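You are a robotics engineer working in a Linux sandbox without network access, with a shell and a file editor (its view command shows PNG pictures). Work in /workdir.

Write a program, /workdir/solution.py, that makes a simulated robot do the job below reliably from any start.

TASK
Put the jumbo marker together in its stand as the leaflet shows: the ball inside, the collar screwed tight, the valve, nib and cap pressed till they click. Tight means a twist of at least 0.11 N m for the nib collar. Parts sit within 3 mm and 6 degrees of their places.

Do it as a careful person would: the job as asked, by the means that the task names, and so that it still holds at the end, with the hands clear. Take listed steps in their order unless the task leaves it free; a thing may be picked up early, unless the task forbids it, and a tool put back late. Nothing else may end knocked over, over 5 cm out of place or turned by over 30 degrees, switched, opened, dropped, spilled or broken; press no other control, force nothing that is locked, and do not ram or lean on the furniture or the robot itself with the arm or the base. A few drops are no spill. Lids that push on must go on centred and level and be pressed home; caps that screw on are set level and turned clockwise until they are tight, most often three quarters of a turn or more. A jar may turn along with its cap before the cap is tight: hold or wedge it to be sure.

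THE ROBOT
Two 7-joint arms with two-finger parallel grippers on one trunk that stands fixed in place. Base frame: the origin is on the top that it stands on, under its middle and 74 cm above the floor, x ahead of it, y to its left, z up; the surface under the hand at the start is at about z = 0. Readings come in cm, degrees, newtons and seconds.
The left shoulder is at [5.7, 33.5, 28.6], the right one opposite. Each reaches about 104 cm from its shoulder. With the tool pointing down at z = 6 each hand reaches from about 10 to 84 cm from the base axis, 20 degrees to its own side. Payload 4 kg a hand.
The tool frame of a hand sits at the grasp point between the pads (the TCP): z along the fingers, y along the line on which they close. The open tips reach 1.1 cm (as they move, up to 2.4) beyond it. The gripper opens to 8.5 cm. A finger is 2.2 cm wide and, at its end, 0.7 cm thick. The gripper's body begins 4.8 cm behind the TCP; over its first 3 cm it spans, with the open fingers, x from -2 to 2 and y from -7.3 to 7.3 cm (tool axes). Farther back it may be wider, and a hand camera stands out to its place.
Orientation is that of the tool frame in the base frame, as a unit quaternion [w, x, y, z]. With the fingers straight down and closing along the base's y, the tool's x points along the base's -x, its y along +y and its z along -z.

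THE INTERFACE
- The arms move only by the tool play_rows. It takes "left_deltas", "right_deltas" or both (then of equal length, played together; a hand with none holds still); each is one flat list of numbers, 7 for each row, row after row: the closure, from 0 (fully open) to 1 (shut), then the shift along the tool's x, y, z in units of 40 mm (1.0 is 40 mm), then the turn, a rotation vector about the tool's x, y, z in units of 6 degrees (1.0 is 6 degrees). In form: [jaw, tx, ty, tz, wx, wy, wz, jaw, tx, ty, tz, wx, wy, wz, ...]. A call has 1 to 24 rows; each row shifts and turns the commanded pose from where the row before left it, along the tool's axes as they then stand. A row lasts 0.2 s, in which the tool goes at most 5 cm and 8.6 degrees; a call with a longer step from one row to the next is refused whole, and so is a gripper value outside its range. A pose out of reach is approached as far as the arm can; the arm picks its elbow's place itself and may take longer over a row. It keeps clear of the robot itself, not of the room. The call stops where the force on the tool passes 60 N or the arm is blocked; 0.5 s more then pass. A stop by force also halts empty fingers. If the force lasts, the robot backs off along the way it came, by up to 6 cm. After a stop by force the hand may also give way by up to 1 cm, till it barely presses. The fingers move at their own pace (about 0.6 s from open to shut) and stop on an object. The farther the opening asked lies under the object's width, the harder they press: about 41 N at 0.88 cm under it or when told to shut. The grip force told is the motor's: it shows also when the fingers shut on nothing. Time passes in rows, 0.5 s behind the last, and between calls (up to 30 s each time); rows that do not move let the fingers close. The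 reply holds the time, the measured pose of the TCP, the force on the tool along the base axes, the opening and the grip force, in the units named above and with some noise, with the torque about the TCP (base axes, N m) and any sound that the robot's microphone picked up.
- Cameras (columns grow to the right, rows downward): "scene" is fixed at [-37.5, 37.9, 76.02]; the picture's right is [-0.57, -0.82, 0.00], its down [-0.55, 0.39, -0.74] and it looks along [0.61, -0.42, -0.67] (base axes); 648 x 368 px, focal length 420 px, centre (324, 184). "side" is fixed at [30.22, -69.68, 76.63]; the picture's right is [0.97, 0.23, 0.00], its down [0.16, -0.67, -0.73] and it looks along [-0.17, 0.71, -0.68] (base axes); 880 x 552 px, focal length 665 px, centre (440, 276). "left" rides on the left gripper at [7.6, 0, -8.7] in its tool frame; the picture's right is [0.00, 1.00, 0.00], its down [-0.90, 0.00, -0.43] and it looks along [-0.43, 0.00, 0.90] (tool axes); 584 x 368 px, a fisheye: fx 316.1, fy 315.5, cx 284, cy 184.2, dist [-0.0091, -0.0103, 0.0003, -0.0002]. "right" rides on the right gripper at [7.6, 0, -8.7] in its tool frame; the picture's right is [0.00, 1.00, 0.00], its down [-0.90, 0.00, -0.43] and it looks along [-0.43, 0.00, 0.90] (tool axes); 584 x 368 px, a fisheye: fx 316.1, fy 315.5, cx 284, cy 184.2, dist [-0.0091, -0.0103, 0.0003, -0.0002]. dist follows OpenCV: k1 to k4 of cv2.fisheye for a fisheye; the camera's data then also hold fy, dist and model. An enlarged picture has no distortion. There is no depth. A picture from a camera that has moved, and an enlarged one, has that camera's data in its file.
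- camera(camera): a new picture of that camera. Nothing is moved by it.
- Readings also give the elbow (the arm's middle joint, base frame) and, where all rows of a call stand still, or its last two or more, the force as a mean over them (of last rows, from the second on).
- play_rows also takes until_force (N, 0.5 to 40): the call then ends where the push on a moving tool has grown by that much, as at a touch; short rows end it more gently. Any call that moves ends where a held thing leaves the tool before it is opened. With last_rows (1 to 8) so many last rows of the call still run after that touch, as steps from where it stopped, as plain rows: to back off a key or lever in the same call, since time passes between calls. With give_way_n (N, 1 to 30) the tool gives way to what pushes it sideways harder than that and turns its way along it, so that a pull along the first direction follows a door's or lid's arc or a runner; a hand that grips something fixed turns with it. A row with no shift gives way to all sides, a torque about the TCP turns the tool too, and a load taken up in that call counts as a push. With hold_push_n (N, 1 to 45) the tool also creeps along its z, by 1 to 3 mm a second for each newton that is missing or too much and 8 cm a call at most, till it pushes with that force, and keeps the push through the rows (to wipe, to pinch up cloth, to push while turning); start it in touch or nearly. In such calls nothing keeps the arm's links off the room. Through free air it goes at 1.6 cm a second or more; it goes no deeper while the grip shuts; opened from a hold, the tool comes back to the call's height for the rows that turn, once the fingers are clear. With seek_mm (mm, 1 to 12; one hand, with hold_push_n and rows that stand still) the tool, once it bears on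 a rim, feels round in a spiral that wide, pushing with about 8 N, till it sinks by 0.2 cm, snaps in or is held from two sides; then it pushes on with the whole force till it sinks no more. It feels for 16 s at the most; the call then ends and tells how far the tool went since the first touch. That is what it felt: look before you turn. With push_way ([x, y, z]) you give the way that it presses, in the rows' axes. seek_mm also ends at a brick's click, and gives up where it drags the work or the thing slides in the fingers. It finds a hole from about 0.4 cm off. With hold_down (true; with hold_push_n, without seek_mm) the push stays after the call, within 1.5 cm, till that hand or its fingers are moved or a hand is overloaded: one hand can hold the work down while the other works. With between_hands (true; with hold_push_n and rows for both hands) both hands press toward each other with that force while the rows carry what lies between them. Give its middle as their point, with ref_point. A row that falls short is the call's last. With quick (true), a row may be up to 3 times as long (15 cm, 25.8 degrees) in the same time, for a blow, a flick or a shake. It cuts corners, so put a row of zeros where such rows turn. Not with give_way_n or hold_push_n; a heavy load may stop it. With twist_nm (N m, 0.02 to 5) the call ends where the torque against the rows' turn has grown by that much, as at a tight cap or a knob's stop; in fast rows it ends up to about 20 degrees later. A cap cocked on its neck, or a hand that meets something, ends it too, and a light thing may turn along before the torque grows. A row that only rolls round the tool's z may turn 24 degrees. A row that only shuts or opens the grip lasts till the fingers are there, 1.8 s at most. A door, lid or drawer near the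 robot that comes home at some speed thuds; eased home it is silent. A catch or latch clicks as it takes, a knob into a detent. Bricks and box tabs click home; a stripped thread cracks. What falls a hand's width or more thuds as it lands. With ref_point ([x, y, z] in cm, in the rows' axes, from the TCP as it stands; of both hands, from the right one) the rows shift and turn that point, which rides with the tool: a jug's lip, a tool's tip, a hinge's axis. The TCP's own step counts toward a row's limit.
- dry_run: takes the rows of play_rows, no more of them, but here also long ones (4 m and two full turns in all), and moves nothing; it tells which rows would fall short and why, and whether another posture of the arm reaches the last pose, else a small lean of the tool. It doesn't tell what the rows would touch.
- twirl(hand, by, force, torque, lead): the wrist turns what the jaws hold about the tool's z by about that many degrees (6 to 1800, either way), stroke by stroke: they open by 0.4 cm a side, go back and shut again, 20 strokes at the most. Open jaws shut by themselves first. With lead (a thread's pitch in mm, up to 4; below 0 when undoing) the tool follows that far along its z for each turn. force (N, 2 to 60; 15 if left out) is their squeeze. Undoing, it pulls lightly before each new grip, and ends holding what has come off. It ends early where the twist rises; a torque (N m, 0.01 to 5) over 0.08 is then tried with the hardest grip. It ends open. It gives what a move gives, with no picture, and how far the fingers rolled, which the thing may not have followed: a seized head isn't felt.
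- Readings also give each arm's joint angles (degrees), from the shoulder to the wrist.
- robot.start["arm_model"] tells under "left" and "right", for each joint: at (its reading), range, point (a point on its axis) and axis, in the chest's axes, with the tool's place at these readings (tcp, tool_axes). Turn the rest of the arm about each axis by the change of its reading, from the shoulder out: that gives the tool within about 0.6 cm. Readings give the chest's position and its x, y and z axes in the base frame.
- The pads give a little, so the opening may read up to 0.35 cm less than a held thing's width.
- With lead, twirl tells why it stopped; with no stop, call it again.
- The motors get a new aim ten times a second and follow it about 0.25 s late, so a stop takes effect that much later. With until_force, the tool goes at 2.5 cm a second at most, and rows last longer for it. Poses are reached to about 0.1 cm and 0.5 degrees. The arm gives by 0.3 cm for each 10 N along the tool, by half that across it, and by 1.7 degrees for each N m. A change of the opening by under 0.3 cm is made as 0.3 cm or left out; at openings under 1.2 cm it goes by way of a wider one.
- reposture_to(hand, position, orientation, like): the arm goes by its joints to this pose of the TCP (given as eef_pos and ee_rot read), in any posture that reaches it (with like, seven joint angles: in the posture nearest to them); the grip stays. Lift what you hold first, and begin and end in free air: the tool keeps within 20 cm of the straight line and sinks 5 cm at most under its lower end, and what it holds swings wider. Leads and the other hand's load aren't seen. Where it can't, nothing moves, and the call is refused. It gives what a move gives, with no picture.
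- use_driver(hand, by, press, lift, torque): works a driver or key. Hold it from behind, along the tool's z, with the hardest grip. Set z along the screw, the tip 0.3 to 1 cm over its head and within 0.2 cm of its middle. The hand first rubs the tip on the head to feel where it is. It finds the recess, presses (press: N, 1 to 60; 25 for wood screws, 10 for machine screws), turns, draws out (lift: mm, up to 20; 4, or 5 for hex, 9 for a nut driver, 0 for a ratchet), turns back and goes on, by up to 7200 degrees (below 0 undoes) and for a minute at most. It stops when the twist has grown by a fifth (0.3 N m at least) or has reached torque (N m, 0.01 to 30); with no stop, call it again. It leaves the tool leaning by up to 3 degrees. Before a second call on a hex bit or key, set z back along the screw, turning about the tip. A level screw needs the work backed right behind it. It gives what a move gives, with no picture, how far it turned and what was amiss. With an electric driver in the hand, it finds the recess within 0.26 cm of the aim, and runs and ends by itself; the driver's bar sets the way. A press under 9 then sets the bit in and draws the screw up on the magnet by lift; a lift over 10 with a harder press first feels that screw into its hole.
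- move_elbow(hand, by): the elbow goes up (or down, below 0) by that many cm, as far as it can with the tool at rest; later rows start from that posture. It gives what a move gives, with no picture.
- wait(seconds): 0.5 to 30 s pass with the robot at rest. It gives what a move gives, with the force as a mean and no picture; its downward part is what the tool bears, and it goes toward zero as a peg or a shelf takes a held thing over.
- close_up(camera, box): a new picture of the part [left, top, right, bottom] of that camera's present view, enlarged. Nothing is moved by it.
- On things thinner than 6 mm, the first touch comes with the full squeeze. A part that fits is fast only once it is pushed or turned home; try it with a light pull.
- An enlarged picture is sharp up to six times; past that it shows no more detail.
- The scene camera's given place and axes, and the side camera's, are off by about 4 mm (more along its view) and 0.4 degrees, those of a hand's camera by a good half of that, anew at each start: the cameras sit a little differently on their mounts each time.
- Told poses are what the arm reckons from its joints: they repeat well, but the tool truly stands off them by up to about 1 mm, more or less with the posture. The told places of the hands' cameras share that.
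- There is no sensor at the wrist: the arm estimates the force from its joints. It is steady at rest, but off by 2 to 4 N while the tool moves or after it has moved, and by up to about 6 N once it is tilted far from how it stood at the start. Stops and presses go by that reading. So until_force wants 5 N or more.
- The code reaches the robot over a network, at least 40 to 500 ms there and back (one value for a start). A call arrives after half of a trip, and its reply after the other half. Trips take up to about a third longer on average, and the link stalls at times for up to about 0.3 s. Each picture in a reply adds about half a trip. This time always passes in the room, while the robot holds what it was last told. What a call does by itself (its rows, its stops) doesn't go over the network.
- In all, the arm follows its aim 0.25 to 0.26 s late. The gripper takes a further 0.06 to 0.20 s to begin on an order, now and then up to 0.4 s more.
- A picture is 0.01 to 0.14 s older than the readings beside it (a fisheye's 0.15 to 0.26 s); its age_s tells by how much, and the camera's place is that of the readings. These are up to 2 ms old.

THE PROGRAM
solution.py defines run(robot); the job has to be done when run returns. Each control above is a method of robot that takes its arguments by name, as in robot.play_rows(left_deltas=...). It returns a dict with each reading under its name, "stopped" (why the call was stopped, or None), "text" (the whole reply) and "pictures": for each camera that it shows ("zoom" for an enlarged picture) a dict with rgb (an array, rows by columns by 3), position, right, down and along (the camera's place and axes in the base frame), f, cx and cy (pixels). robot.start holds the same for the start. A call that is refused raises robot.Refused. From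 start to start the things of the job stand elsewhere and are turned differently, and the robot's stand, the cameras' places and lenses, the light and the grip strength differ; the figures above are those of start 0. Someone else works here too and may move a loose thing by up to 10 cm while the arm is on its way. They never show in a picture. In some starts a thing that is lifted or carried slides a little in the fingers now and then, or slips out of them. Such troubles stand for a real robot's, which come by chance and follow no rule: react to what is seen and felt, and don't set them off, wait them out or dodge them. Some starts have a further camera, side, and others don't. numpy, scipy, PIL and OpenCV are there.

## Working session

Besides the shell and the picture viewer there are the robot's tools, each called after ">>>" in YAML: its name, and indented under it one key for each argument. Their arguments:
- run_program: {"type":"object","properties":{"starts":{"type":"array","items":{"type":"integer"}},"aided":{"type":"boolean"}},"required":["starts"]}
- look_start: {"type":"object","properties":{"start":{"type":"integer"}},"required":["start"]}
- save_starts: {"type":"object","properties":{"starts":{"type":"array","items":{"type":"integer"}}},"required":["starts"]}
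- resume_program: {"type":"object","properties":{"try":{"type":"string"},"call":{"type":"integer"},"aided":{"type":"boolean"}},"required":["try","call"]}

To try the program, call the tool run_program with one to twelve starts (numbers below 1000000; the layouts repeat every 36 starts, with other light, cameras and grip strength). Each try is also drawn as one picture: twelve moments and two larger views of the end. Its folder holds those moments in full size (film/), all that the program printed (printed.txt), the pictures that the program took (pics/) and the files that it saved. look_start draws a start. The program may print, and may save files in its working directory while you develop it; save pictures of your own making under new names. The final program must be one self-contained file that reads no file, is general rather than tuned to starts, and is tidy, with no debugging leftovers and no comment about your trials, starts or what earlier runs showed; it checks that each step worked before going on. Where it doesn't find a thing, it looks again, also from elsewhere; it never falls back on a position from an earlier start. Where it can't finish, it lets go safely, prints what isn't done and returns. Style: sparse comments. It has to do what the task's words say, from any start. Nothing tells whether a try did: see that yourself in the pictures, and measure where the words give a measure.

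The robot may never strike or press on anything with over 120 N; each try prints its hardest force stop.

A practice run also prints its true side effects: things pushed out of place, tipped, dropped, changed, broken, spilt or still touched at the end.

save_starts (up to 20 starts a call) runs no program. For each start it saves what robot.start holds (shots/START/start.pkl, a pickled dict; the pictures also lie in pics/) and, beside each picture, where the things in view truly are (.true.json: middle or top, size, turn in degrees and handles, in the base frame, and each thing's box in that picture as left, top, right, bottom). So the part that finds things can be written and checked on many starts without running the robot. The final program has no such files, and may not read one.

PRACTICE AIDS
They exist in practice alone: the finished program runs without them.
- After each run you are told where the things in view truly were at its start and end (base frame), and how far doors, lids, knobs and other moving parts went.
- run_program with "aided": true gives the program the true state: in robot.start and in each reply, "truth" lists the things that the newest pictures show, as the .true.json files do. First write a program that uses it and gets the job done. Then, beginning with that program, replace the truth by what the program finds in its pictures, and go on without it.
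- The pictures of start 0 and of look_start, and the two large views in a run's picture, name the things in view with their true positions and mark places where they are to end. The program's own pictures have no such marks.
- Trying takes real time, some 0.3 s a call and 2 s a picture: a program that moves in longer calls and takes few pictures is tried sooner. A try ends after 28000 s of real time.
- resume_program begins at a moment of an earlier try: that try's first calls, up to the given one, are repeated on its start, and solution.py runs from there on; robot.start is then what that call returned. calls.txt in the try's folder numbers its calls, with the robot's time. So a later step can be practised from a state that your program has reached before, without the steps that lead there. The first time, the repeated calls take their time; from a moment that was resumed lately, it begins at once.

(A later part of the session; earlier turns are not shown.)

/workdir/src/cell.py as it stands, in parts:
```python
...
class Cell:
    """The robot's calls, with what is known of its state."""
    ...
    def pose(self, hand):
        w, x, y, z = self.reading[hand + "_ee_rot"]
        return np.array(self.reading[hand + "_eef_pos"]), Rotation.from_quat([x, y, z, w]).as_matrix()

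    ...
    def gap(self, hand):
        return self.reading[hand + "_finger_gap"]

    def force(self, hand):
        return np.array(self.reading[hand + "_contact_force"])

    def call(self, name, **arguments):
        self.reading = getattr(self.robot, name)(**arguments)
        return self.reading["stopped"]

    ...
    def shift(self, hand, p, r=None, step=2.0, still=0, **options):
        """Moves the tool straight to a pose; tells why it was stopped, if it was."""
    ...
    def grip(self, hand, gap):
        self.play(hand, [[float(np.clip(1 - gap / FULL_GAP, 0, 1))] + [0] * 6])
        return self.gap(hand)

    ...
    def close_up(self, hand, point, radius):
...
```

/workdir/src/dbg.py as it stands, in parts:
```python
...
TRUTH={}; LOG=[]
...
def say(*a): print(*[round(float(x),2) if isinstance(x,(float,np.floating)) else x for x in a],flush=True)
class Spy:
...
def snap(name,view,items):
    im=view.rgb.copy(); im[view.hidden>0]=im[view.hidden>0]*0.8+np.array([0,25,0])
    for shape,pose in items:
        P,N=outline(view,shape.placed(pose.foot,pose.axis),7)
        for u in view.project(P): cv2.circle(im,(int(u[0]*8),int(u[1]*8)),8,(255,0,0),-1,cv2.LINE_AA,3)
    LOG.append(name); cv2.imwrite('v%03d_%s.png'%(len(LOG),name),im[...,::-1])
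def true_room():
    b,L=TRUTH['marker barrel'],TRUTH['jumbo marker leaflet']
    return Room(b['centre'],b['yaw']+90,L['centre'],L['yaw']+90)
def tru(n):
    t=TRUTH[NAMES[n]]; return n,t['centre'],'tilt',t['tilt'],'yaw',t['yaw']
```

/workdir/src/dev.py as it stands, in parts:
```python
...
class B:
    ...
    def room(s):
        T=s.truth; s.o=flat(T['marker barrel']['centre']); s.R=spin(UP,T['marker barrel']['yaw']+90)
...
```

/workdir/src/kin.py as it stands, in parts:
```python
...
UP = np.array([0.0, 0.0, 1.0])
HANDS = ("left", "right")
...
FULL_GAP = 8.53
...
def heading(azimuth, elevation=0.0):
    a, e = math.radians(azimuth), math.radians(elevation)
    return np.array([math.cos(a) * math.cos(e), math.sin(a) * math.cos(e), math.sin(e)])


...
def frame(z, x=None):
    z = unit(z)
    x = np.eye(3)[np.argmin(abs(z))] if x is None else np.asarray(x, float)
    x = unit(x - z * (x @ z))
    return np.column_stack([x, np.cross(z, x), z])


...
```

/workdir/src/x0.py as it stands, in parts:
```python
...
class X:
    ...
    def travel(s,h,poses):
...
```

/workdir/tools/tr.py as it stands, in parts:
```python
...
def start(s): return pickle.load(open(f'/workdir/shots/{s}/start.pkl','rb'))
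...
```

```bash
cd /workdir; cat src/x0.py src/x1.py; cat runs/009_start2/printed.txt | head -80
```

```text
def view_pose(target,way,dist,xhint,raise_deg=12):
    lw=spin([0,1,0],raise_deg)@unit(LENS_WAY)
    R=frame(way,xhint)@frame(lw,[1,0,0]).T
    return np.asarray(target)-unit(way)*dist-R@LENS,R
class X:
    def __init__(s,robot):
        s.spy=Spy(robot); s.c=Cell(s.spy); s.room=true_room(); s.top=13.0
    def space(s,h,gap=None):
        O=Obstacles(s.room.surfaces(),s.room.furniture(),mast(),s.c.body(OTHER[h]),s.c.column(OTHER[h]))
        O.capsule(s.room.origin,s.room.origin+UP*(s.top-1.2),1.6)
        return Space(s.c.arms[h],O,hand_spheres(s.c.gap(h) if gap is None else gap))
    def travel(s,h,poses):
        S=s.space(h); q0=s.c.joints(h); opts=[]
        for p,R,c0 in poses:
            if S.hand_clearance(p,R)<0.1: continue
            Q,c=S.postures(p,R); opts+=[(ci+c0+0.4*np.linalg.norm(q-q0),q,p,R) for q,ci in zip(Q,c)]
        opts.sort(key=lambda o:o[0])
        for c,q,p,R in opts[:4]:
            path=S.route(s.c.joints(h),q,s.c.rng)
            if path and s.c.follow(h,path):
                say('travel',h,p,R[:,2],R[:,0],np.degrees(q).round(0),'cost',c,len(path)); return p,R
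        raise Trouble('no way %d'%len(opts))
    def park(s,h):
        k=1 if h=='left' else -1
        s.travel(h,[(np.array([28,k*38,36.]),frame(-UP,heading(a)),0) for a in range(0,360,45)])
    def inspect(s,h,sh):
        c=np.array(TRUTH[NAMES[sh.name]]['centre']); el={'valve':6.6,'collar':-8.6}.get(sh.name,0)
        s.c.grip(h,FULL_GAP)
        s.travel(h,[(*view_pose(c,-UP,24,heading(a),20),0) for a in range(0,360,30)])
        v=s.c.close_up(h,c,3.6)
        b=search(v,sh,[Pose(c-heading(a,el)*sh.length/2,heading(a,el)) for a in range(0,360,10)],0.6)[0]
        res=[fit([v],sh,a,tied(sh,a,np.eye(3),[1,1,0.02],[1,1,10])) for a in [b,Pose(b.at(sh.length)*[1,1,0]+UP*b.foot[2],-b.axis*[1,1,-1])]]
        p=max(res,key=lambda p:p.score); say('found',p.at(sh.length/2),p.axis,[r.score for r in res],tru(sh.name)); snap('lie',v,[(sh,p)])
        return p
    def pick(s,h,sh,pose,hg,width,tilt=0,squeeze=0):
        x=unit(flat(pose.axis)); R=spin(np.cross(x,UP),tilt)@frame(-UP,x); g=pose.at(hg); ground=float(s.room.ground(g))
        tipz=ground+0.2+1.1*abs(R[2,0]); tip=g+R[:,2]*(g[2]-tipz)/-R[2,2]; p=tip-R[:,2]*2.4
        s.c.grip(h,2*sh.radius+1.2)
        s.travel(h,[(p-R[:,2]*5,R,0)])
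        s.c.shift(h,p,R,step=1.0); s.c.grip(h,squeeze)
        held=pose.seen_from(*s.c.pose(h))
        s.c.shift(h,p+UP*6,R,step=1.0); return held
    def upright(s,held,azim,foot):
        R=spin(UP,azim)@frame(UP,[-1,0,0])@frame(held.axis,[0,0,1]).T
        return foot-R@held.foot,R
    def observe(s,h,point,azs,el=28):
        s.c.grip(h,FULL_GAP) if s.c.closure[h]>0 else None
        s.travel(h,[(*view_pose(point,-heading(a,el),24,UP,r),0.01*abs(a-azs[0])) for a in azs for r in (-22,-10,5)])
        return s.c.close_up(h,point,4.5)
    def relative(s,views,tsh,tpose,sh,pose):
        for v in views:
            keep=v.hidden.copy(); v.hide(sh.placed(pose.foot,pose.axis),0.25)
            b=search(v,tsh,[tpose],0.6)[0]
            t=fit([v],tsh,b,tied(tsh,tpose,frame(tpose.foot-v.at),[1,1,0.02],[.05,.05,.05]))
            say('  target',t.foot-tpose.foot,t.score)
            v.at=v.at+tpose.at(tsh.length)-t.at(tsh.length); v.hidden=keep
        b=search(views[0],sh,[pose],0.6)[0]
        p=fit(views,sh,b,tied(sh,pose,np.eye(3),[1,1,1],[10,10,10]))
        say('  part',p.foot-pose.foot,p.axis,p.score)
        for v in views: snap('rel',v,[(sh,p),(tsh,tpose)])
        return p
    def align(s,h,sh,held,tsh,tpose,z,azim):
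        k=OTHER[h]; foot=flat(tpose.foot)+UP*z; sg=1 if h=='left' else -1
        p,R=s.travel(h,[(*s.upright(held,a,foot+UP*2),0.02*abs(a-azim)) for a in range(azim-30,azim+31,10)])
        s.c.shift(h,p-UP*2,R)
        a0=azimuth_of(-R[:,2])
        views=[s.observe(k,foot-UP*0.5,[a0-sg*(a+d) for d in (0,10,-10,20,-20)]) for a in (90,150)]
        pose=s.relative(views,tsh,tpose,sh,held.moved(*s.c.pose(h)))
        held=pose.seen_from(*s.c.pose(h)); say('held',held.foot,held.axis)
        for i in range(3):
            now=held.moved(*s.c.pose(h)); T=swing(now.axis,UP); p,R=s.c.aim[h]
            say('  miss',now.foot-foot,angle_between(now.axis,UP))
            if np.linalg.norm((now.foot-foot)[:2])<0.04 and angle_between(now.axis,UP)<0.5: break
            s.c.shift(h,foot+T@(p-now.foot),T@R)
        return held
def run(robot):
    x=X(robot); c=x.c; say(c.offset)
    steps(x,c)
def steps(x,c):
    h='right'; x.park('left')
    pose=x.inspect(h,VALVE); held=x.pick(h,VALVE,pose,3.62,1.2); say('held',held.foot,held.axis)
    bar=Pose(x.room.origin+UP*6.5,UP)
    held=x.align(h,VALVE,held,BARREL,bar,13.8,-60)
    for i in range(17):
        c.shift(h,c.aim[h][0]-UP*(0.5 if i<1 else 0.2),still=2); say('    foot',held.moved(*c.pose(h)).foot,tru('valve'))
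        if i%4==0: snap('push',c.close_up('left',flat(bar.foot)+UP*13,4),[])
        if c.force(h)[2]>45: break
    c.grip(h,4); snap('push',c.close_up('left',flat(bar.foot)+UP*13,4),[]); say(tru('valve'),tru('barrel'))
{'left': array([-0.1 ,  0.17,  0.18]), 'right': array([ 0.2 , -0.12,  0.26])}
travel left [28. 38. 36.] [-0. -0. -1.] [-0.71 -0.71  0.  ] [-13. -12.   0. 107.   0.  85. 148.] cost 0.56 1
#3 play_r r t 6.3 [44.32, -31.5, 35.21] F [0.3, 0.5, 0.2] M [-0.07, 0.05, 0.01] gap 8.52 0.1  
travel right [25.13 -4.33 16.72] [-0.08 -0.05 -1.  ] [-0.86 -0.5   0.1 ] [  9.  36. -67. 111.  33.  62. 119.] cost 0.97 1
found [19.37 -7.7   2.1 ] [ 0.91 -0.4   0.12] [np.float64(0.9766355140186916), np.float64(0.4507042253521127)] ('valve', [19.3, -7.7, 2.1], 'tilt', 83, 'yaw', -150.0)
#7 play_r r t 13.4 [25.12, -4.34, 16.72] F [0.6, 1.6, 1.8] M [-0.06, 0.09, 0.08] gap 3.27 0.0  
travel right [21.12 -8.46  8.8 ] [ 0.  0. -1.] [ 0.92 -0.4   0.  ] [  35.   24.  -29.  132.   24.   29. -107.] cost 2.76 2
#12 play_r r t 32.3 [21.05, -8.48, 3.82] F [-0.3, 1.0, -1.7] M [-0.03, -0.16, 0.11] gap 3.27 0.0  
#13 play_r r t 33.6 [21.07, -8.47, 3.82] F [-0.5, 0.5, -2.0] M [0.05, -0.24, 0.1] gap 1.17 28.4  
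#14 play_r r t 35.8 [21.09, -8.5, 9.87] F [0.6, 0.1, -1.3] M [0.09, 0.12, -0.24] gap 1.17 28.8  
held [-3.56 -0.03  1.92] [ 0.99 -0.   -0.12]
travel right [19.57 -1.46 19.56] [-0.5   0.86 -0.12] [-0.06  0.1   0.99] [  31.   56.   29.  136.  -71.  103. -166.] cost 2.54 2
#17 play_r r t 45.9 [19.59, -1.43, 17.55] F [-2.0, 1.8, -3.8] M [0.61, 0.31, -0.19] gap 1.17 28.8  
travel left [27.52 10.19 15.89] [-0.64 -0.76 -0.13] [-0.08 -0.1   0.99] [-19.  63. -27. 111. -37.  74. 156.] cost 1.19 1
travel left [23.44 12.54 15.89] [-0.34 -0.93 -0.13] [-0.04 -0.12  0.99] [-45.  68. -37. 133. -38.  48. 163.] cost 1.81 1
  target [-0.05  0.03  0.01] 0.81
  target [-0.02  0.03 -0.03] 0.8
  part [ 0.06 -0.11 -0.06] [ 0.01 -0.    1.  ] 0.95
held [-3.63 -0.03  1.79] [ 0.99  0.01 -0.13]
  miss [ 0.08 -0.06 -0.06] 0.44
#23 play_r r t 56.0 [19.43, -1.4, 17.58] F [-2.1, 1.1, -3.1] M [0.53, 0.24, -0.32] gap 1.17 28.6  
  miss [-0.05 -0.08 -0.05] 0.24
#24 play_r r t 57.0 [19.54, -1.33, 17.69] F [-1.7, 1.5, -3.8] M [0.52, 0.34, -0.25] gap 1.17 29.4  
  miss [ 0.06 -0.01  0.06] 0.24
#25 play_r r t 58.0 [19.42, -1.31, 17.59] F [-1.7, 1.5, -2.9] M [0.34, 0.26, -0.23] gap 1.17 28.3  
#26 play_r r t 59.5 [19.48, -1.33, 17.09] F [-1.2, 3.1, -4.1] M [0.46, 0.39, 0.1] gap 1.17 28.5  
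    foot [18.82 -0.19 13.26] ('valve', [18.8, -0.1, 14.9], 'tilt', 1, 'yaw', -50.0)
#28 play_r r t 61.5 [19.45, -1.32, 16.88] F [-1.4, 2.9, -2.7] M [0.32, 0.3, 0.1] gap 1.17 28.6  
    foot [18.79 -0.18 13.05] ('valve', [18.8, -0.1, 14.7], 'tilt', 1, 'yaw', -50.0)
#29 play_r r t 62.9 [19.47, -1.31, 16.7] F [-0.9, 3.3, -3.2] M [0.34, 0.29, 0.15] gap 1.17 28.8  
    foot [18.81 -0.17 12.87] ('valve', [18.8, -0.1, 14.5], 'tilt', 1, 'yaw', -50.0)
#30 play_r r t 64.3 [19.44, -1.32, 16.48] F [-2.5, 3.3, -3.6] M [0.41, 0.32, -0.02] gap 1.17 29.1  
    foot [18.78 -0.18 12.65] ('valve', [18.8, -0.1, 14.3], 'tilt', 1, 'yaw', -50.0)
#31 play_r r t 65.8 [19.45, -1.31, 16.32] F [-2.6, 3.5, -3.2] M [0.34, 0.25, 0.0] gap 1.17 28.9  
    foot [18.79 -0.17 12.49] ('valve', [18.8, -0.1, 14.2], 'tilt', 1, 'yaw', -50.0)
#33 play_r r t 67.8 [19.47, -1.33, 16.12] F [-3.2, 3.1, -4.1] M [0.44, 0.26, -0.09] gap 1.17 28.4  
    foot [18.81 -0.19 12.29] ('valve', [18.8, -0.1, 14.0], 'tilt', 1, 'yaw', -50.0)
#34 play_r r t 69.2 [19.46, -1.32, 15.93] F [-2.9, 2.9, -4.2] M [0.44, 0.29, -0.02] gap 1.17 28.9  
    foot [18.8  -0.18 12.1 ] ('valve', [18.8, -0.1, 13.8], 'tilt', 1, 'yaw', -50.0)
#35 play_r r t 70.6 [19.48, -1.32, 15.72] F [-2.6, 2.3, -3.8] M [0.42, 0.29, 0.0] gap 1.17 29.0  
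    foot [18.82 -0.18 11.89] ('valve', [18.8, -0.1, 13.6], 'tilt', 1, 'yaw', -50.0)
#36 play_r r t 72.1 [19.46, -1.31, 15.53] F [-1.9, 1.2, -3.6] M [0.47, 0.27, -0.03] gap 1.17 28.6  
    foot [18.8  -0.17 11.7 ] ('valve', [18.8, -0.1, 13.4], 'tilt', 1, 'yaw', -50.0)
#38 play_r r t 74.1 [19.45, -1.32, 15.33] F [-1.3, 2.1, -3.9] M [0.47, 0.35, 0.09] gap 1.17 28.6  
    foot [18.79 -0.18 11.5 ] ('valve', [18.8, -0.1, 13.2], 'tilt', 1, 'yaw', -50.0)
#39 play_r r t 75.5 [19.46, -1.3, 15.12] F [-1.7, 2.9, -2.8] M [0.29, 0.27, 0.1] gap 1.17 28.9  
    foot [18.8  -0.16 11.29] ('valve', [18.8, -0.1, 13.0], 'tilt', 1, 'yaw', -50.0)
#40 play_r r t 76.9 [19.45, -1.33, 14.95] F [-1.9, 1.7, -2.9] M [0.36, 0.33, -0.05] gap 1.17 28.5  
    foot [18.79 -0.19 11.12] ('valve', [18.8, -0.1, 12.8], 'tilt', 1, 'yaw', -50.0)
#41 play_r r t 78.4 [19.47, -1.32, 14.78] F [-2.0, 1.9, -2.5] M [0.62, 0.45, -0.07] gap 1.17 29.0  
    foot [18.82 -0.17 10.95] ('valve', [18.8, -0.1, 12.6], 'tilt', 1, 'yaw', -50.0)
#43 play_r r t 80.4 [19.47, -1.36, 14.76] F [-2.8, 2.7, 3.3] M [0.75, 0.56, -0.12] gap 1.17 29.0  
    foot [18.8  -0.19 10.94] ('valve', [18.8, -0.1, 12.6], 'tilt', 0, 'yaw', -50.0)
#44 play_r r t 81.8 [19.44, -1.33, 14.75] F [-2.5, 2.0, 5.8] M [0.79, 0.49, -0.16] gap 1.17 29.1  
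    foot [18.77 -0.16 10.93] ('valve', [18.7, -0.1, 12.6], 'tilt', 0, 'yaw', -50.0)
#45 play_r r t 83.2 [19.44, -1.36, 14.73] F [-2.2, 1.3, 10.2] M [0.88, 0.58, -0.15] gap 1.17 29.2  
    foot [18.76 -0.17 10.92] ('valve', [18.7, -0.1, 12.6], 'tilt', 1, 'yaw', -50.0)
#46 play_r r t 84.7 [19.44, -1.3, 14.7] F [-1.5, 0.6, 15.5] M [0.78, 0.65, -0.14] gap 1.17 29.0  
    foot [18.76 -0.1  10.89] ('valve', [18.7, -0.1, 12.6], 'tilt', 1, 'yaw', -50.0)
#48 play_r r t 87.5 [19.43, -1.33, 14.74] F [-1.5, 1.4, -4.9] M [0.66, 0.61, -0.1] gap 3.96 0.1  
('valve', [18.8, -0.1, 12.6], 'tilt', 0, 'yaw', -51.0) ('barrel', [18.8, -0.1, 7.4], 'tilt', 0, 'yaw', -98.0)
```

```bash
cd /workdir; ls runs/009_start2 runs/009_start2/pics; cat runs/009_start2/calls.txt | tail -12 | cut -c1-200; python tools/m.py /tmp/a.png 3 runs/009_start2/v00[1-3]*.png runs/009_start2/v004* runs/009_start2/v007* runs/009_start2/v009*; cat tools/m.py tools/dv.py tools/tr.py tools/tab.py
```

```text
runs/009_start2:
calls.txt
film
film.png
pics
printed.txt
solution.py
v001_lie.png
v002_rel.png
v003_rel.png
v004_push.png
v005_push.png
v006_push.png
v007_push.png
v008_push.png
v009_push.png

runs/009_start2/pics:
000_left.json
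000_left.png
000_right.json
000_right.png
000_scene.json
000_scene.png
000_side.json
000_side.png
008_zoom.json
008_zoom.png
028_zoom.json
028_zoom.png
030_zoom.json
030_zoom.png
036_zoom.json
036_zoom.png
042_zoom.json
042_zoom.png
048_zoom.json
048_zoom.png
054_zoom.json
054_zoom.png
060_zoom.json
060_zoom.png
063_zoom.json
063_zoom.png
38 74.1 s play_rows
39 75.5 s play_rows
40 76.9 s play_rows
41 78.4 s play_rows
42 78.7 s close_up
43 80.4 s play_rows
44 81.8 s play_rows
45 83.2 s play_rows
46 84.7 s play_rows
47 85.0 s close_up
48 87.5 s play_rows
49 87.8 s close_up
import sys
from PIL import Image
out=sys.argv[1]; n=int(sys.argv[2]); ims=[Image.open(f).convert('RGB') for f in sys.argv[3:]]
w=max(i.width for i in ims); h=max(i.height for i in ims)
W=Image.new('RGB',(w*n,h*((len(ims)+n-1)//n)))
for i,im in enumerate(ims): W.paste(im,(w*(i%n),h*(i//n)))
W.save(out)
import sys,pickle,time; sys.path.insert(0,'/workdir/tools')
exec(open('/workdir/src/kin.py').read()); exec(open('/workdir/src/vis.py').read())
np.set_printoptions(precision=2,suppress=True,linewidth=170)
def draw(view,items,size=380,crop=None):
    im=view.rgb.copy(); im[view.hidden>0]=im[view.hidden>0]*0.6+np.array([0,80,0])
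    for shape,pose in items:
        P,N=outline(view,shape.placed(pose.foot,pose.axis) if pose is not None else shape,5)
        for u in view.project(P): cv2.circle(im,(int(u[0]*8),int(u[1]*8)),7,(255,0,0),-1,cv2.LINE_AA,3)
    return cv2.resize(im,(size,int(size*im.shape[0]/im.shape[1])),interpolation=cv2.INTER_AREA)
def sheet(ims,n,out='/tmp/a.png'):
    w=max(i.shape[1] for i in ims); h=max(i.shape[0] for i in ims); W=np.zeros((h*((len(ims)+n-1)//n),w*n,3),np.uint8)
    for k,i in enumerate(ims): W[h*(k//n):h*(k//n)+i.shape[0],w*(k%n):w*(k%n)+i.shape[1]]=i
    cv2.imwrite(out,W[...,::-1])
import json,glob,pickle,os,sys,numpy as np
def truth(s):
    T={}
    for f in glob.glob(f'/workdir/shots/{s}/pics/*.true.json'):
        for t in json.load(open(f))['things']: T[t['name']]=t
    return T
def start(s): return pickle.load(open(f'/workdir/shots/{s}/start.pkl','rb'))
def bframe(s):
    T=truth(s); a=np.radians(T['marker barrel']['yaw']+90)
    R=np.array([[np.cos(a),-np.sin(a),0],[np.sin(a),np.cos(a),0],[0,0,1]])
    o=np.array(T['marker barrel']['centre'])*[1,1,0]
    return o,R
import json,glob,pickle,os,sys
names=['marker barrel','marker parts board','parts block','mixing ball','pump valve','nib collar','felt nib','jumbo cap','jumbo marker leaflet']
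for s in sorted(int(x) for x in os.listdir('shots')):
    T={}
    for f in glob.glob(f'shots/{s}/pics/*.true.json'):
        for t in json.load(open(f))['things']: T[t['name']]=t
    d=pickle.load(open(f'shots/{s}/start.pkl','rb'))
    P=d['pictures']
    print('==',s,'side' in P, d['left_eef_pos'],d['right_eef_pos'],d['chest position'][2], P['scene']['position'], P['left']['f'],[n for n in T if n not in names and n!='marker stand'])
    print('   ',' | '.join('%s %s y%d t%d'%(n.split()[-1],tuple(T[n]['centre']),T[n]['yaw'],T[n]['tilt']) if n in T else n+' ??' for n in names))
```

View /tmp/a.png

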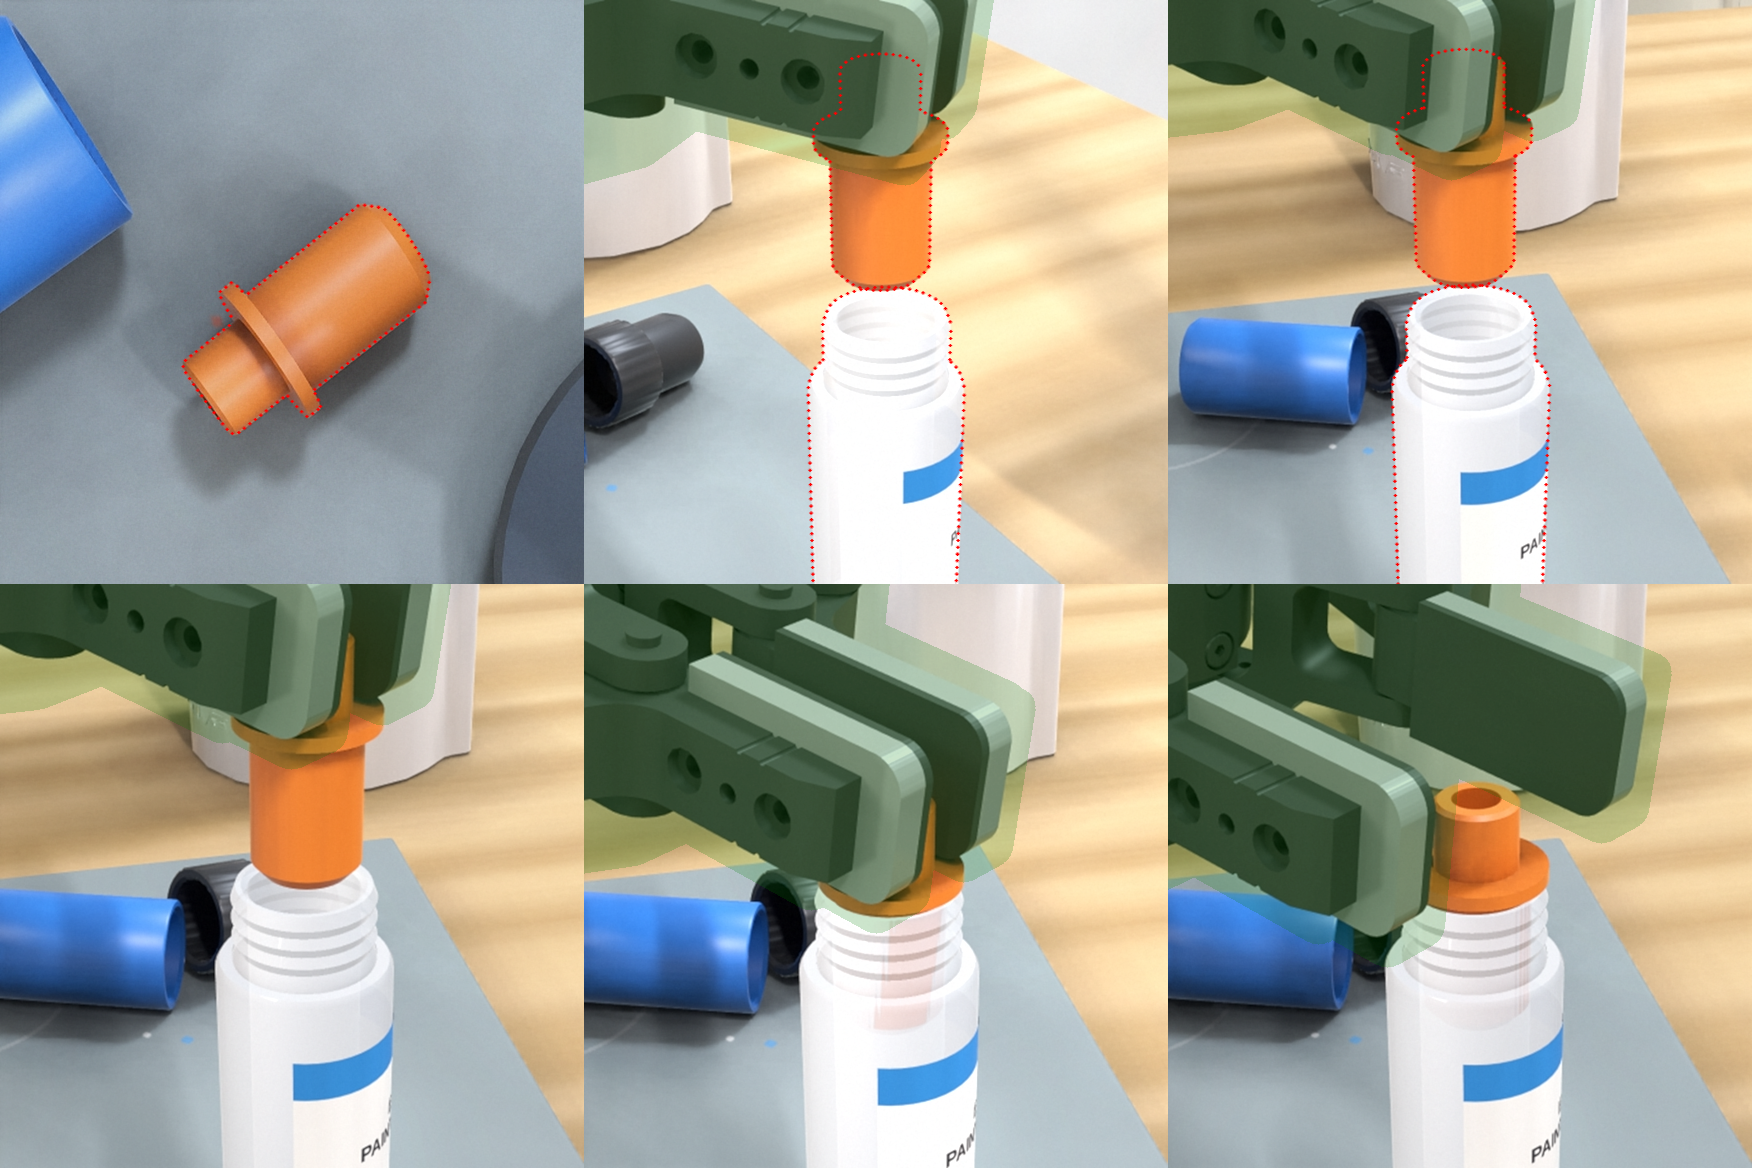

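View /workdir/runs/009_start2/film.png

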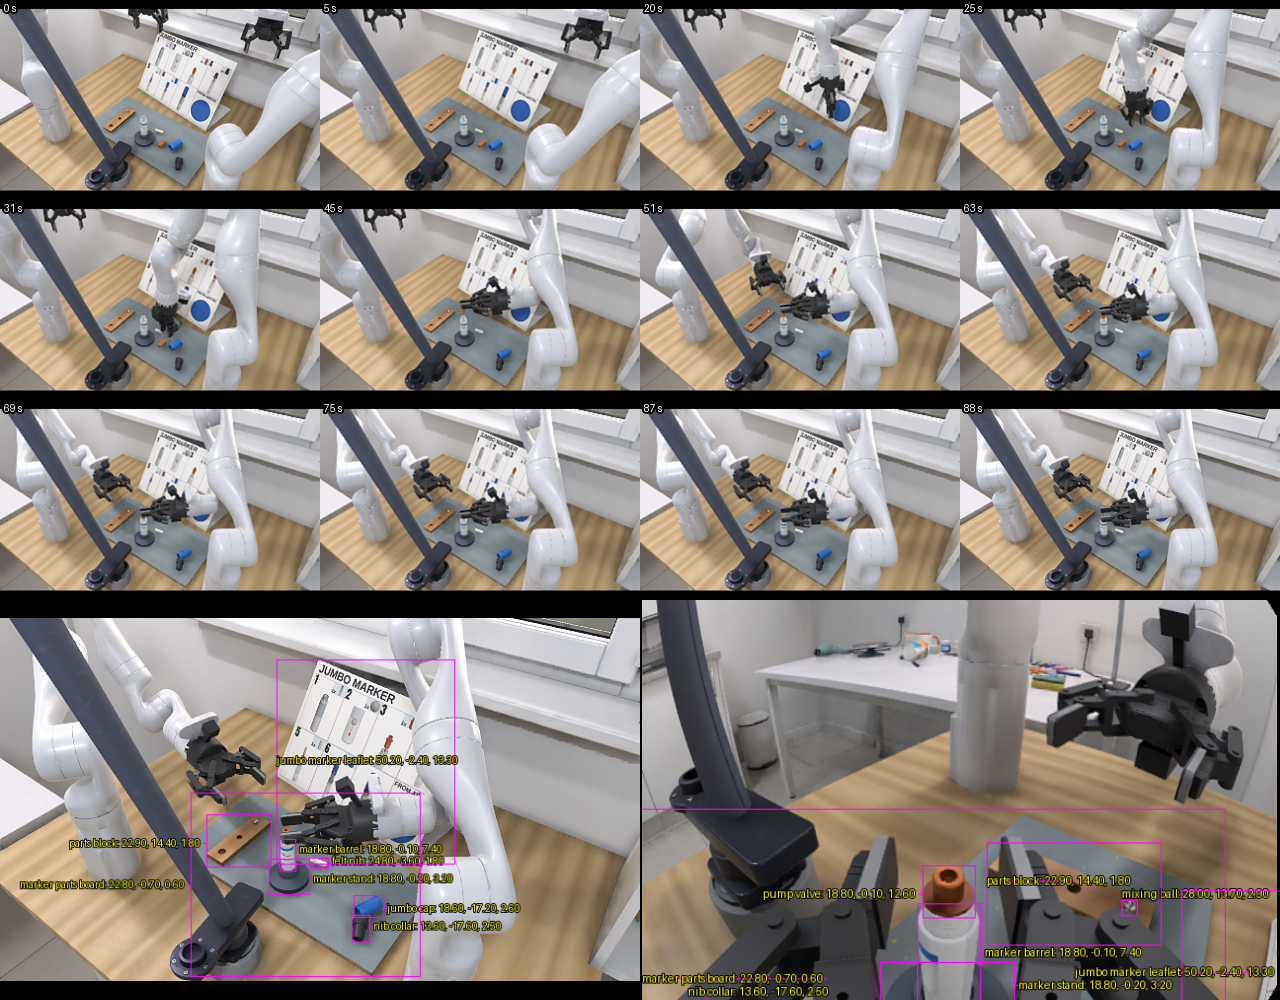

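```bash
cd /workdir; df -h . | tail -1; cat >> src/dbg.py <<'EOF'
def resumed(robot,start):
    if 'arm_model' in robot.start and 'left' in robot.start.get('pictures',{}) and robot.start['time_s']==0: return
    first=pickle.load(open('/workdir/shots/%d/start.pkl'%start,'rb'))
    import glob,json
    for f in glob.glob('/workdir/shots/%d/pics/*.true.json'%start):
        for t in json.load(open(f))['things']: TRUTH[t['name']]=t
    return first
EOF
python - <<'EOF'
import re
s=open('/workdir/src/x0.py').read()
s=s.replace("s.spy=Spy(robot); s.c=Cell(s.spy); s.room=true_room(); s.top=13.0","""first=resumed(robot,START); s.spy=Spy(robot); now=robot.start
        if first: s.spy.start=first
        s.c=Cell(s.spy); s.room=true_room(); s.top=13.0
        if first:
            say(list(now)); s.c.call('wait',seconds=0.5); s.c.aim={h:s.c.pose(h) for h in HANDS}; s.c.closure={h:float(np.clip(1-s.c.gap(h)/FULL_GAP,0,1)) for h in HANDS}""")
open('/workdir/src/x0.py','w').write(s)
EOF
cat > src/x1.py <<'EOF'
START=2
def press(x,c,h,top,k,limit=50):
    o=x.room.origin; c.grip(h,0)
    x.travel(h,[(o+UP*(top+2.4+4),frame(-UP,heading(a)),0) for a in range(0,360,30)])
    c.shift(h,o+UP*(top+2.4+0.4),step=1,still=2)
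    for i in range(14):
        c.shift(h,c.aim[h][0]-UP*0.2,still=2); say('    tip',c.pose(h)[0][2]-2.4,[tru(n) for n in ('valve',)])
        if i%4==0: snap('push',c.close_up(k,o+UP*top,4),[])
        if c.force(h)[2]>limit: break
    c.shift(h,o+UP*(top+2.4+4)); snap('push',c.close_up(k,o+UP*top,4),[])
def steps(x,c):
    h='right'; p,R=c.aim[h]; c.shift(h,p+UP*5-R[:,2]*3); x.top=14.4
    press(x,c,h,14.33,'left')
    say(tru('valve'),tru('barrel'))
EOF
cat src/kin.py src/vis.py src/cell.py src/dbg.py src/x0.py src/x1.py > solution.py
```

```text
/dev/vda        252G  1.7G   80G   3% /
```

>>> resume_program:
  try: "009_start2"
  call: 48
  aided: true

```text
start 2: the program ran to its end; ended at 124 s after 26 calls; force stops 0; side effects: none; picture: runs/010_start2/film.png
truly, at the start (base frame, cm): mixing ball middle [28.0, 13.7, 2.9], turned -98.0 degrees; pump valve middle [19.3, -7.7, 2.1], turned -150.0 degrees; nib collar middle [13.6, -17.3, 2.5], turned -109.0 degrees; felt nib middle [24.8, -3.6, 1.8], turned -178.0 degrees; jumbo cap middle [20.8, -12.7, 2.6], turned 63.0 degrees; jumbo marker leaflet middle [50.2, -2.4, 13.3], turned -107.0 degrees; gift box middle [42.1, -67.6, 36.6], turned -98.0 degrees; marker barrel middle [18.8, -0.2, 7.4], turned -98.0 degrees; parts block middle [22.9, 14.4, 1.8], turned -98.0 degrees; marker stand middle [18.8, -0.2, 3.2], turned -98.0 degrees; marker parts board middle [22.8, -0.7, 0.6], turned -98.0 degrees; window handle middle [69.9, 1.3, 68.7], turned to 0.0 degrees (shut 0.0, open 90.0)
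truly, at the end (base frame, cm): mixing ball middle [28.0, 13.7, 2.9], turned -98.0 degrees; pump valve middle [18.8, -0.1, 12.5], turned -51.0 degrees; nib collar middle [13.6, -17.6, 2.5], turned -93.0 degrees; felt nib middle [24.8, -3.6, 1.8], turned -178.0 degrees; jumbo cap middle [18.6, -17.2, 2.6], turned 62.0 degrees; marker barrel middle [18.8, -0.1, 7.4], turned -98.0 degrees; parts block middle [22.9, 14.4, 1.8], turned -98.0 degrees; marker stand middle [18.8, -0.1, 3.2], turned -98.0 degrees; marker parts board middle [22.8, -0.7, 0.6], turned -98.0 degrees; jumbo marker leaflet middle [50.2, -2.4, 13.3], turned -107.0 degrees
truly, parts that move: window handle turns from 0 (shut) to 90 (open) degrees: 0 at the start, 0 to 0 on the way, 0 at the end
 tip 14.55 [('valve', [18.8, -0.1, 12.6], 'tilt', 0, 'yaw', -51.0)]
#9 play_r r t 103.3 [18.8, -0.09, 16.75] F [1.0, 1.7, 1.3] M [-0.28, 0.17, -0.07] gap 0.0 23.4  
    tip 14.35 [('valve', [18.8, -0.1, 12.6], 'tilt', 0, 'yaw', -51.0)]
#10 play_r r t 104.7 [18.82, -0.04, 16.71] F [1.1, 0.8, 3.7] M [-0.17, 0.19, -0.04] gap 0.0 18.6  
    tip 14.31 [('valve', [18.8, -0.1, 12.6], 'tilt', 0, 'yaw', -51.0)]
#11 play_r r t 106.2 [18.86, -0.03, 16.68] F [0.9, 0.8, 7.5] M [-0.22, 0.16, -0.11] gap 0.0 18.8  
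    tip 14.28 [('valve', [18.8, -0.1, 12.6], 'tilt', 0, 'yaw', -51.0)]
#12 play_r r t 107.6 [18.88, -0.01, 16.67] F [0.2, 0.9, 9.5] M [-0.25, 0.04, -0.12] gap 0.0 19.1  
    tip 14.27 [('valve', [18.8, 0.0, 12.6], 'tilt', 0, 'yaw', -51.0)]
#14 play_r r t 109.6 [18.89, 0.09, 16.67] F [0.5, 0.6, 13.3] M [-0.19, 0.08, -0.13] gap 0.0 18.8  
    tip 14.27 [('valve', [18.8, 0.0, 12.6], 'tilt', 1, 'yaw', -51.0)]
#15 play_r r t 111.0 [18.9, 0.14, 16.66] F [0.7, -0.2, 17.3] M [-0.08, 0.13, -0.1] gap 0.0 18.6  
    tip 14.26 [('valve', [18.9, 0.1, 12.6], 'tilt', 1, 'yaw', -51.0)]
#16 play_r r t 112.5 [18.93, 0.21, 16.65] F [1.1, -0.8, 21.6] M [-0.08, 0.15, -0.11] gap 0.0 18.7  
    tip 14.25 [('valve', [18.9, 0.2, 12.6], 'tilt', 1, 'yaw', -51.0)]
#17 play_r r t 113.9 [18.92, 0.24, 16.63] F [1.1, -1.5, 25.4] M [-0.12, 0.14, -0.12] gap 0.0 19.4  
    tip 14.23 [('valve', [18.8, 0.2, 12.6], 'tilt', 2, 'yaw', -51.0)]
#19 play_r r t 115.9 [18.95, 0.21, 16.54] F [0.3, -1.1, 29.4] M [-0.23, 0.19, -0.13] gap 0.0 18.2  ['heard: snap']
    tip 14.14 [('valve', [18.9, 0.2, 12.5], 'tilt', 2, 'yaw', -51.0)]
#20 play_r r t 117.3 [18.98, 0.26, 16.53] F [-0.2, -0.9, 33.1] M [-0.32, 0.14, -0.15] gap 0.0 19.2  
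    tip 14.13 [('valve', [18.9, 0.2, 12.5], 'tilt', 2, 'yaw', -51.0)]
#21 play_r r t 118.7 [18.99, 0.33, 16.52] F [-0.6, -1.5, 37.9] M [-0.34, 0.14, -0.13] gap 0.0 18.9  
    tip 14.12 [('valve', [18.9, 0.2, 12.5], 'tilt', 2, 'yaw', -51.0)]
#22 play_r r t 120.2 [18.95, 0.37, 16.51] F [-0.2, -1.8, 42.0] M [-0.31, 0.13, -0.15] gap 0.0 18.9  
    tip 14.11 [('valve', [18.9, 0.3, 12.5], 'tilt', 3, 'yaw', -51.0)]
#24 play_r r t 122.1 [19.01, 0.41, 16.54] F [-0.6, -2.3, 45.9] M [-0.34, 0.13, -0.15] gap 0.0 19.1  
    tip 14.14 [('valve', [18.9, 0.3, 12.5], 'tilt', 3, 'yaw', -51.0)]
#25 play_r r t 123.8 [18.78, -0.12, 20.74] F [0.5, 1.1, -2.4] M [-0.01, 0.1, -0.15] gap 0.0 23.4  
('valve', [18.8, -0.1, 12.5], 'tilt', 0, 'yaw', -51.0) ('barrel', [18.8, -0.1, 7.4], 'tilt', 0, 'yaw', -98.0)
```

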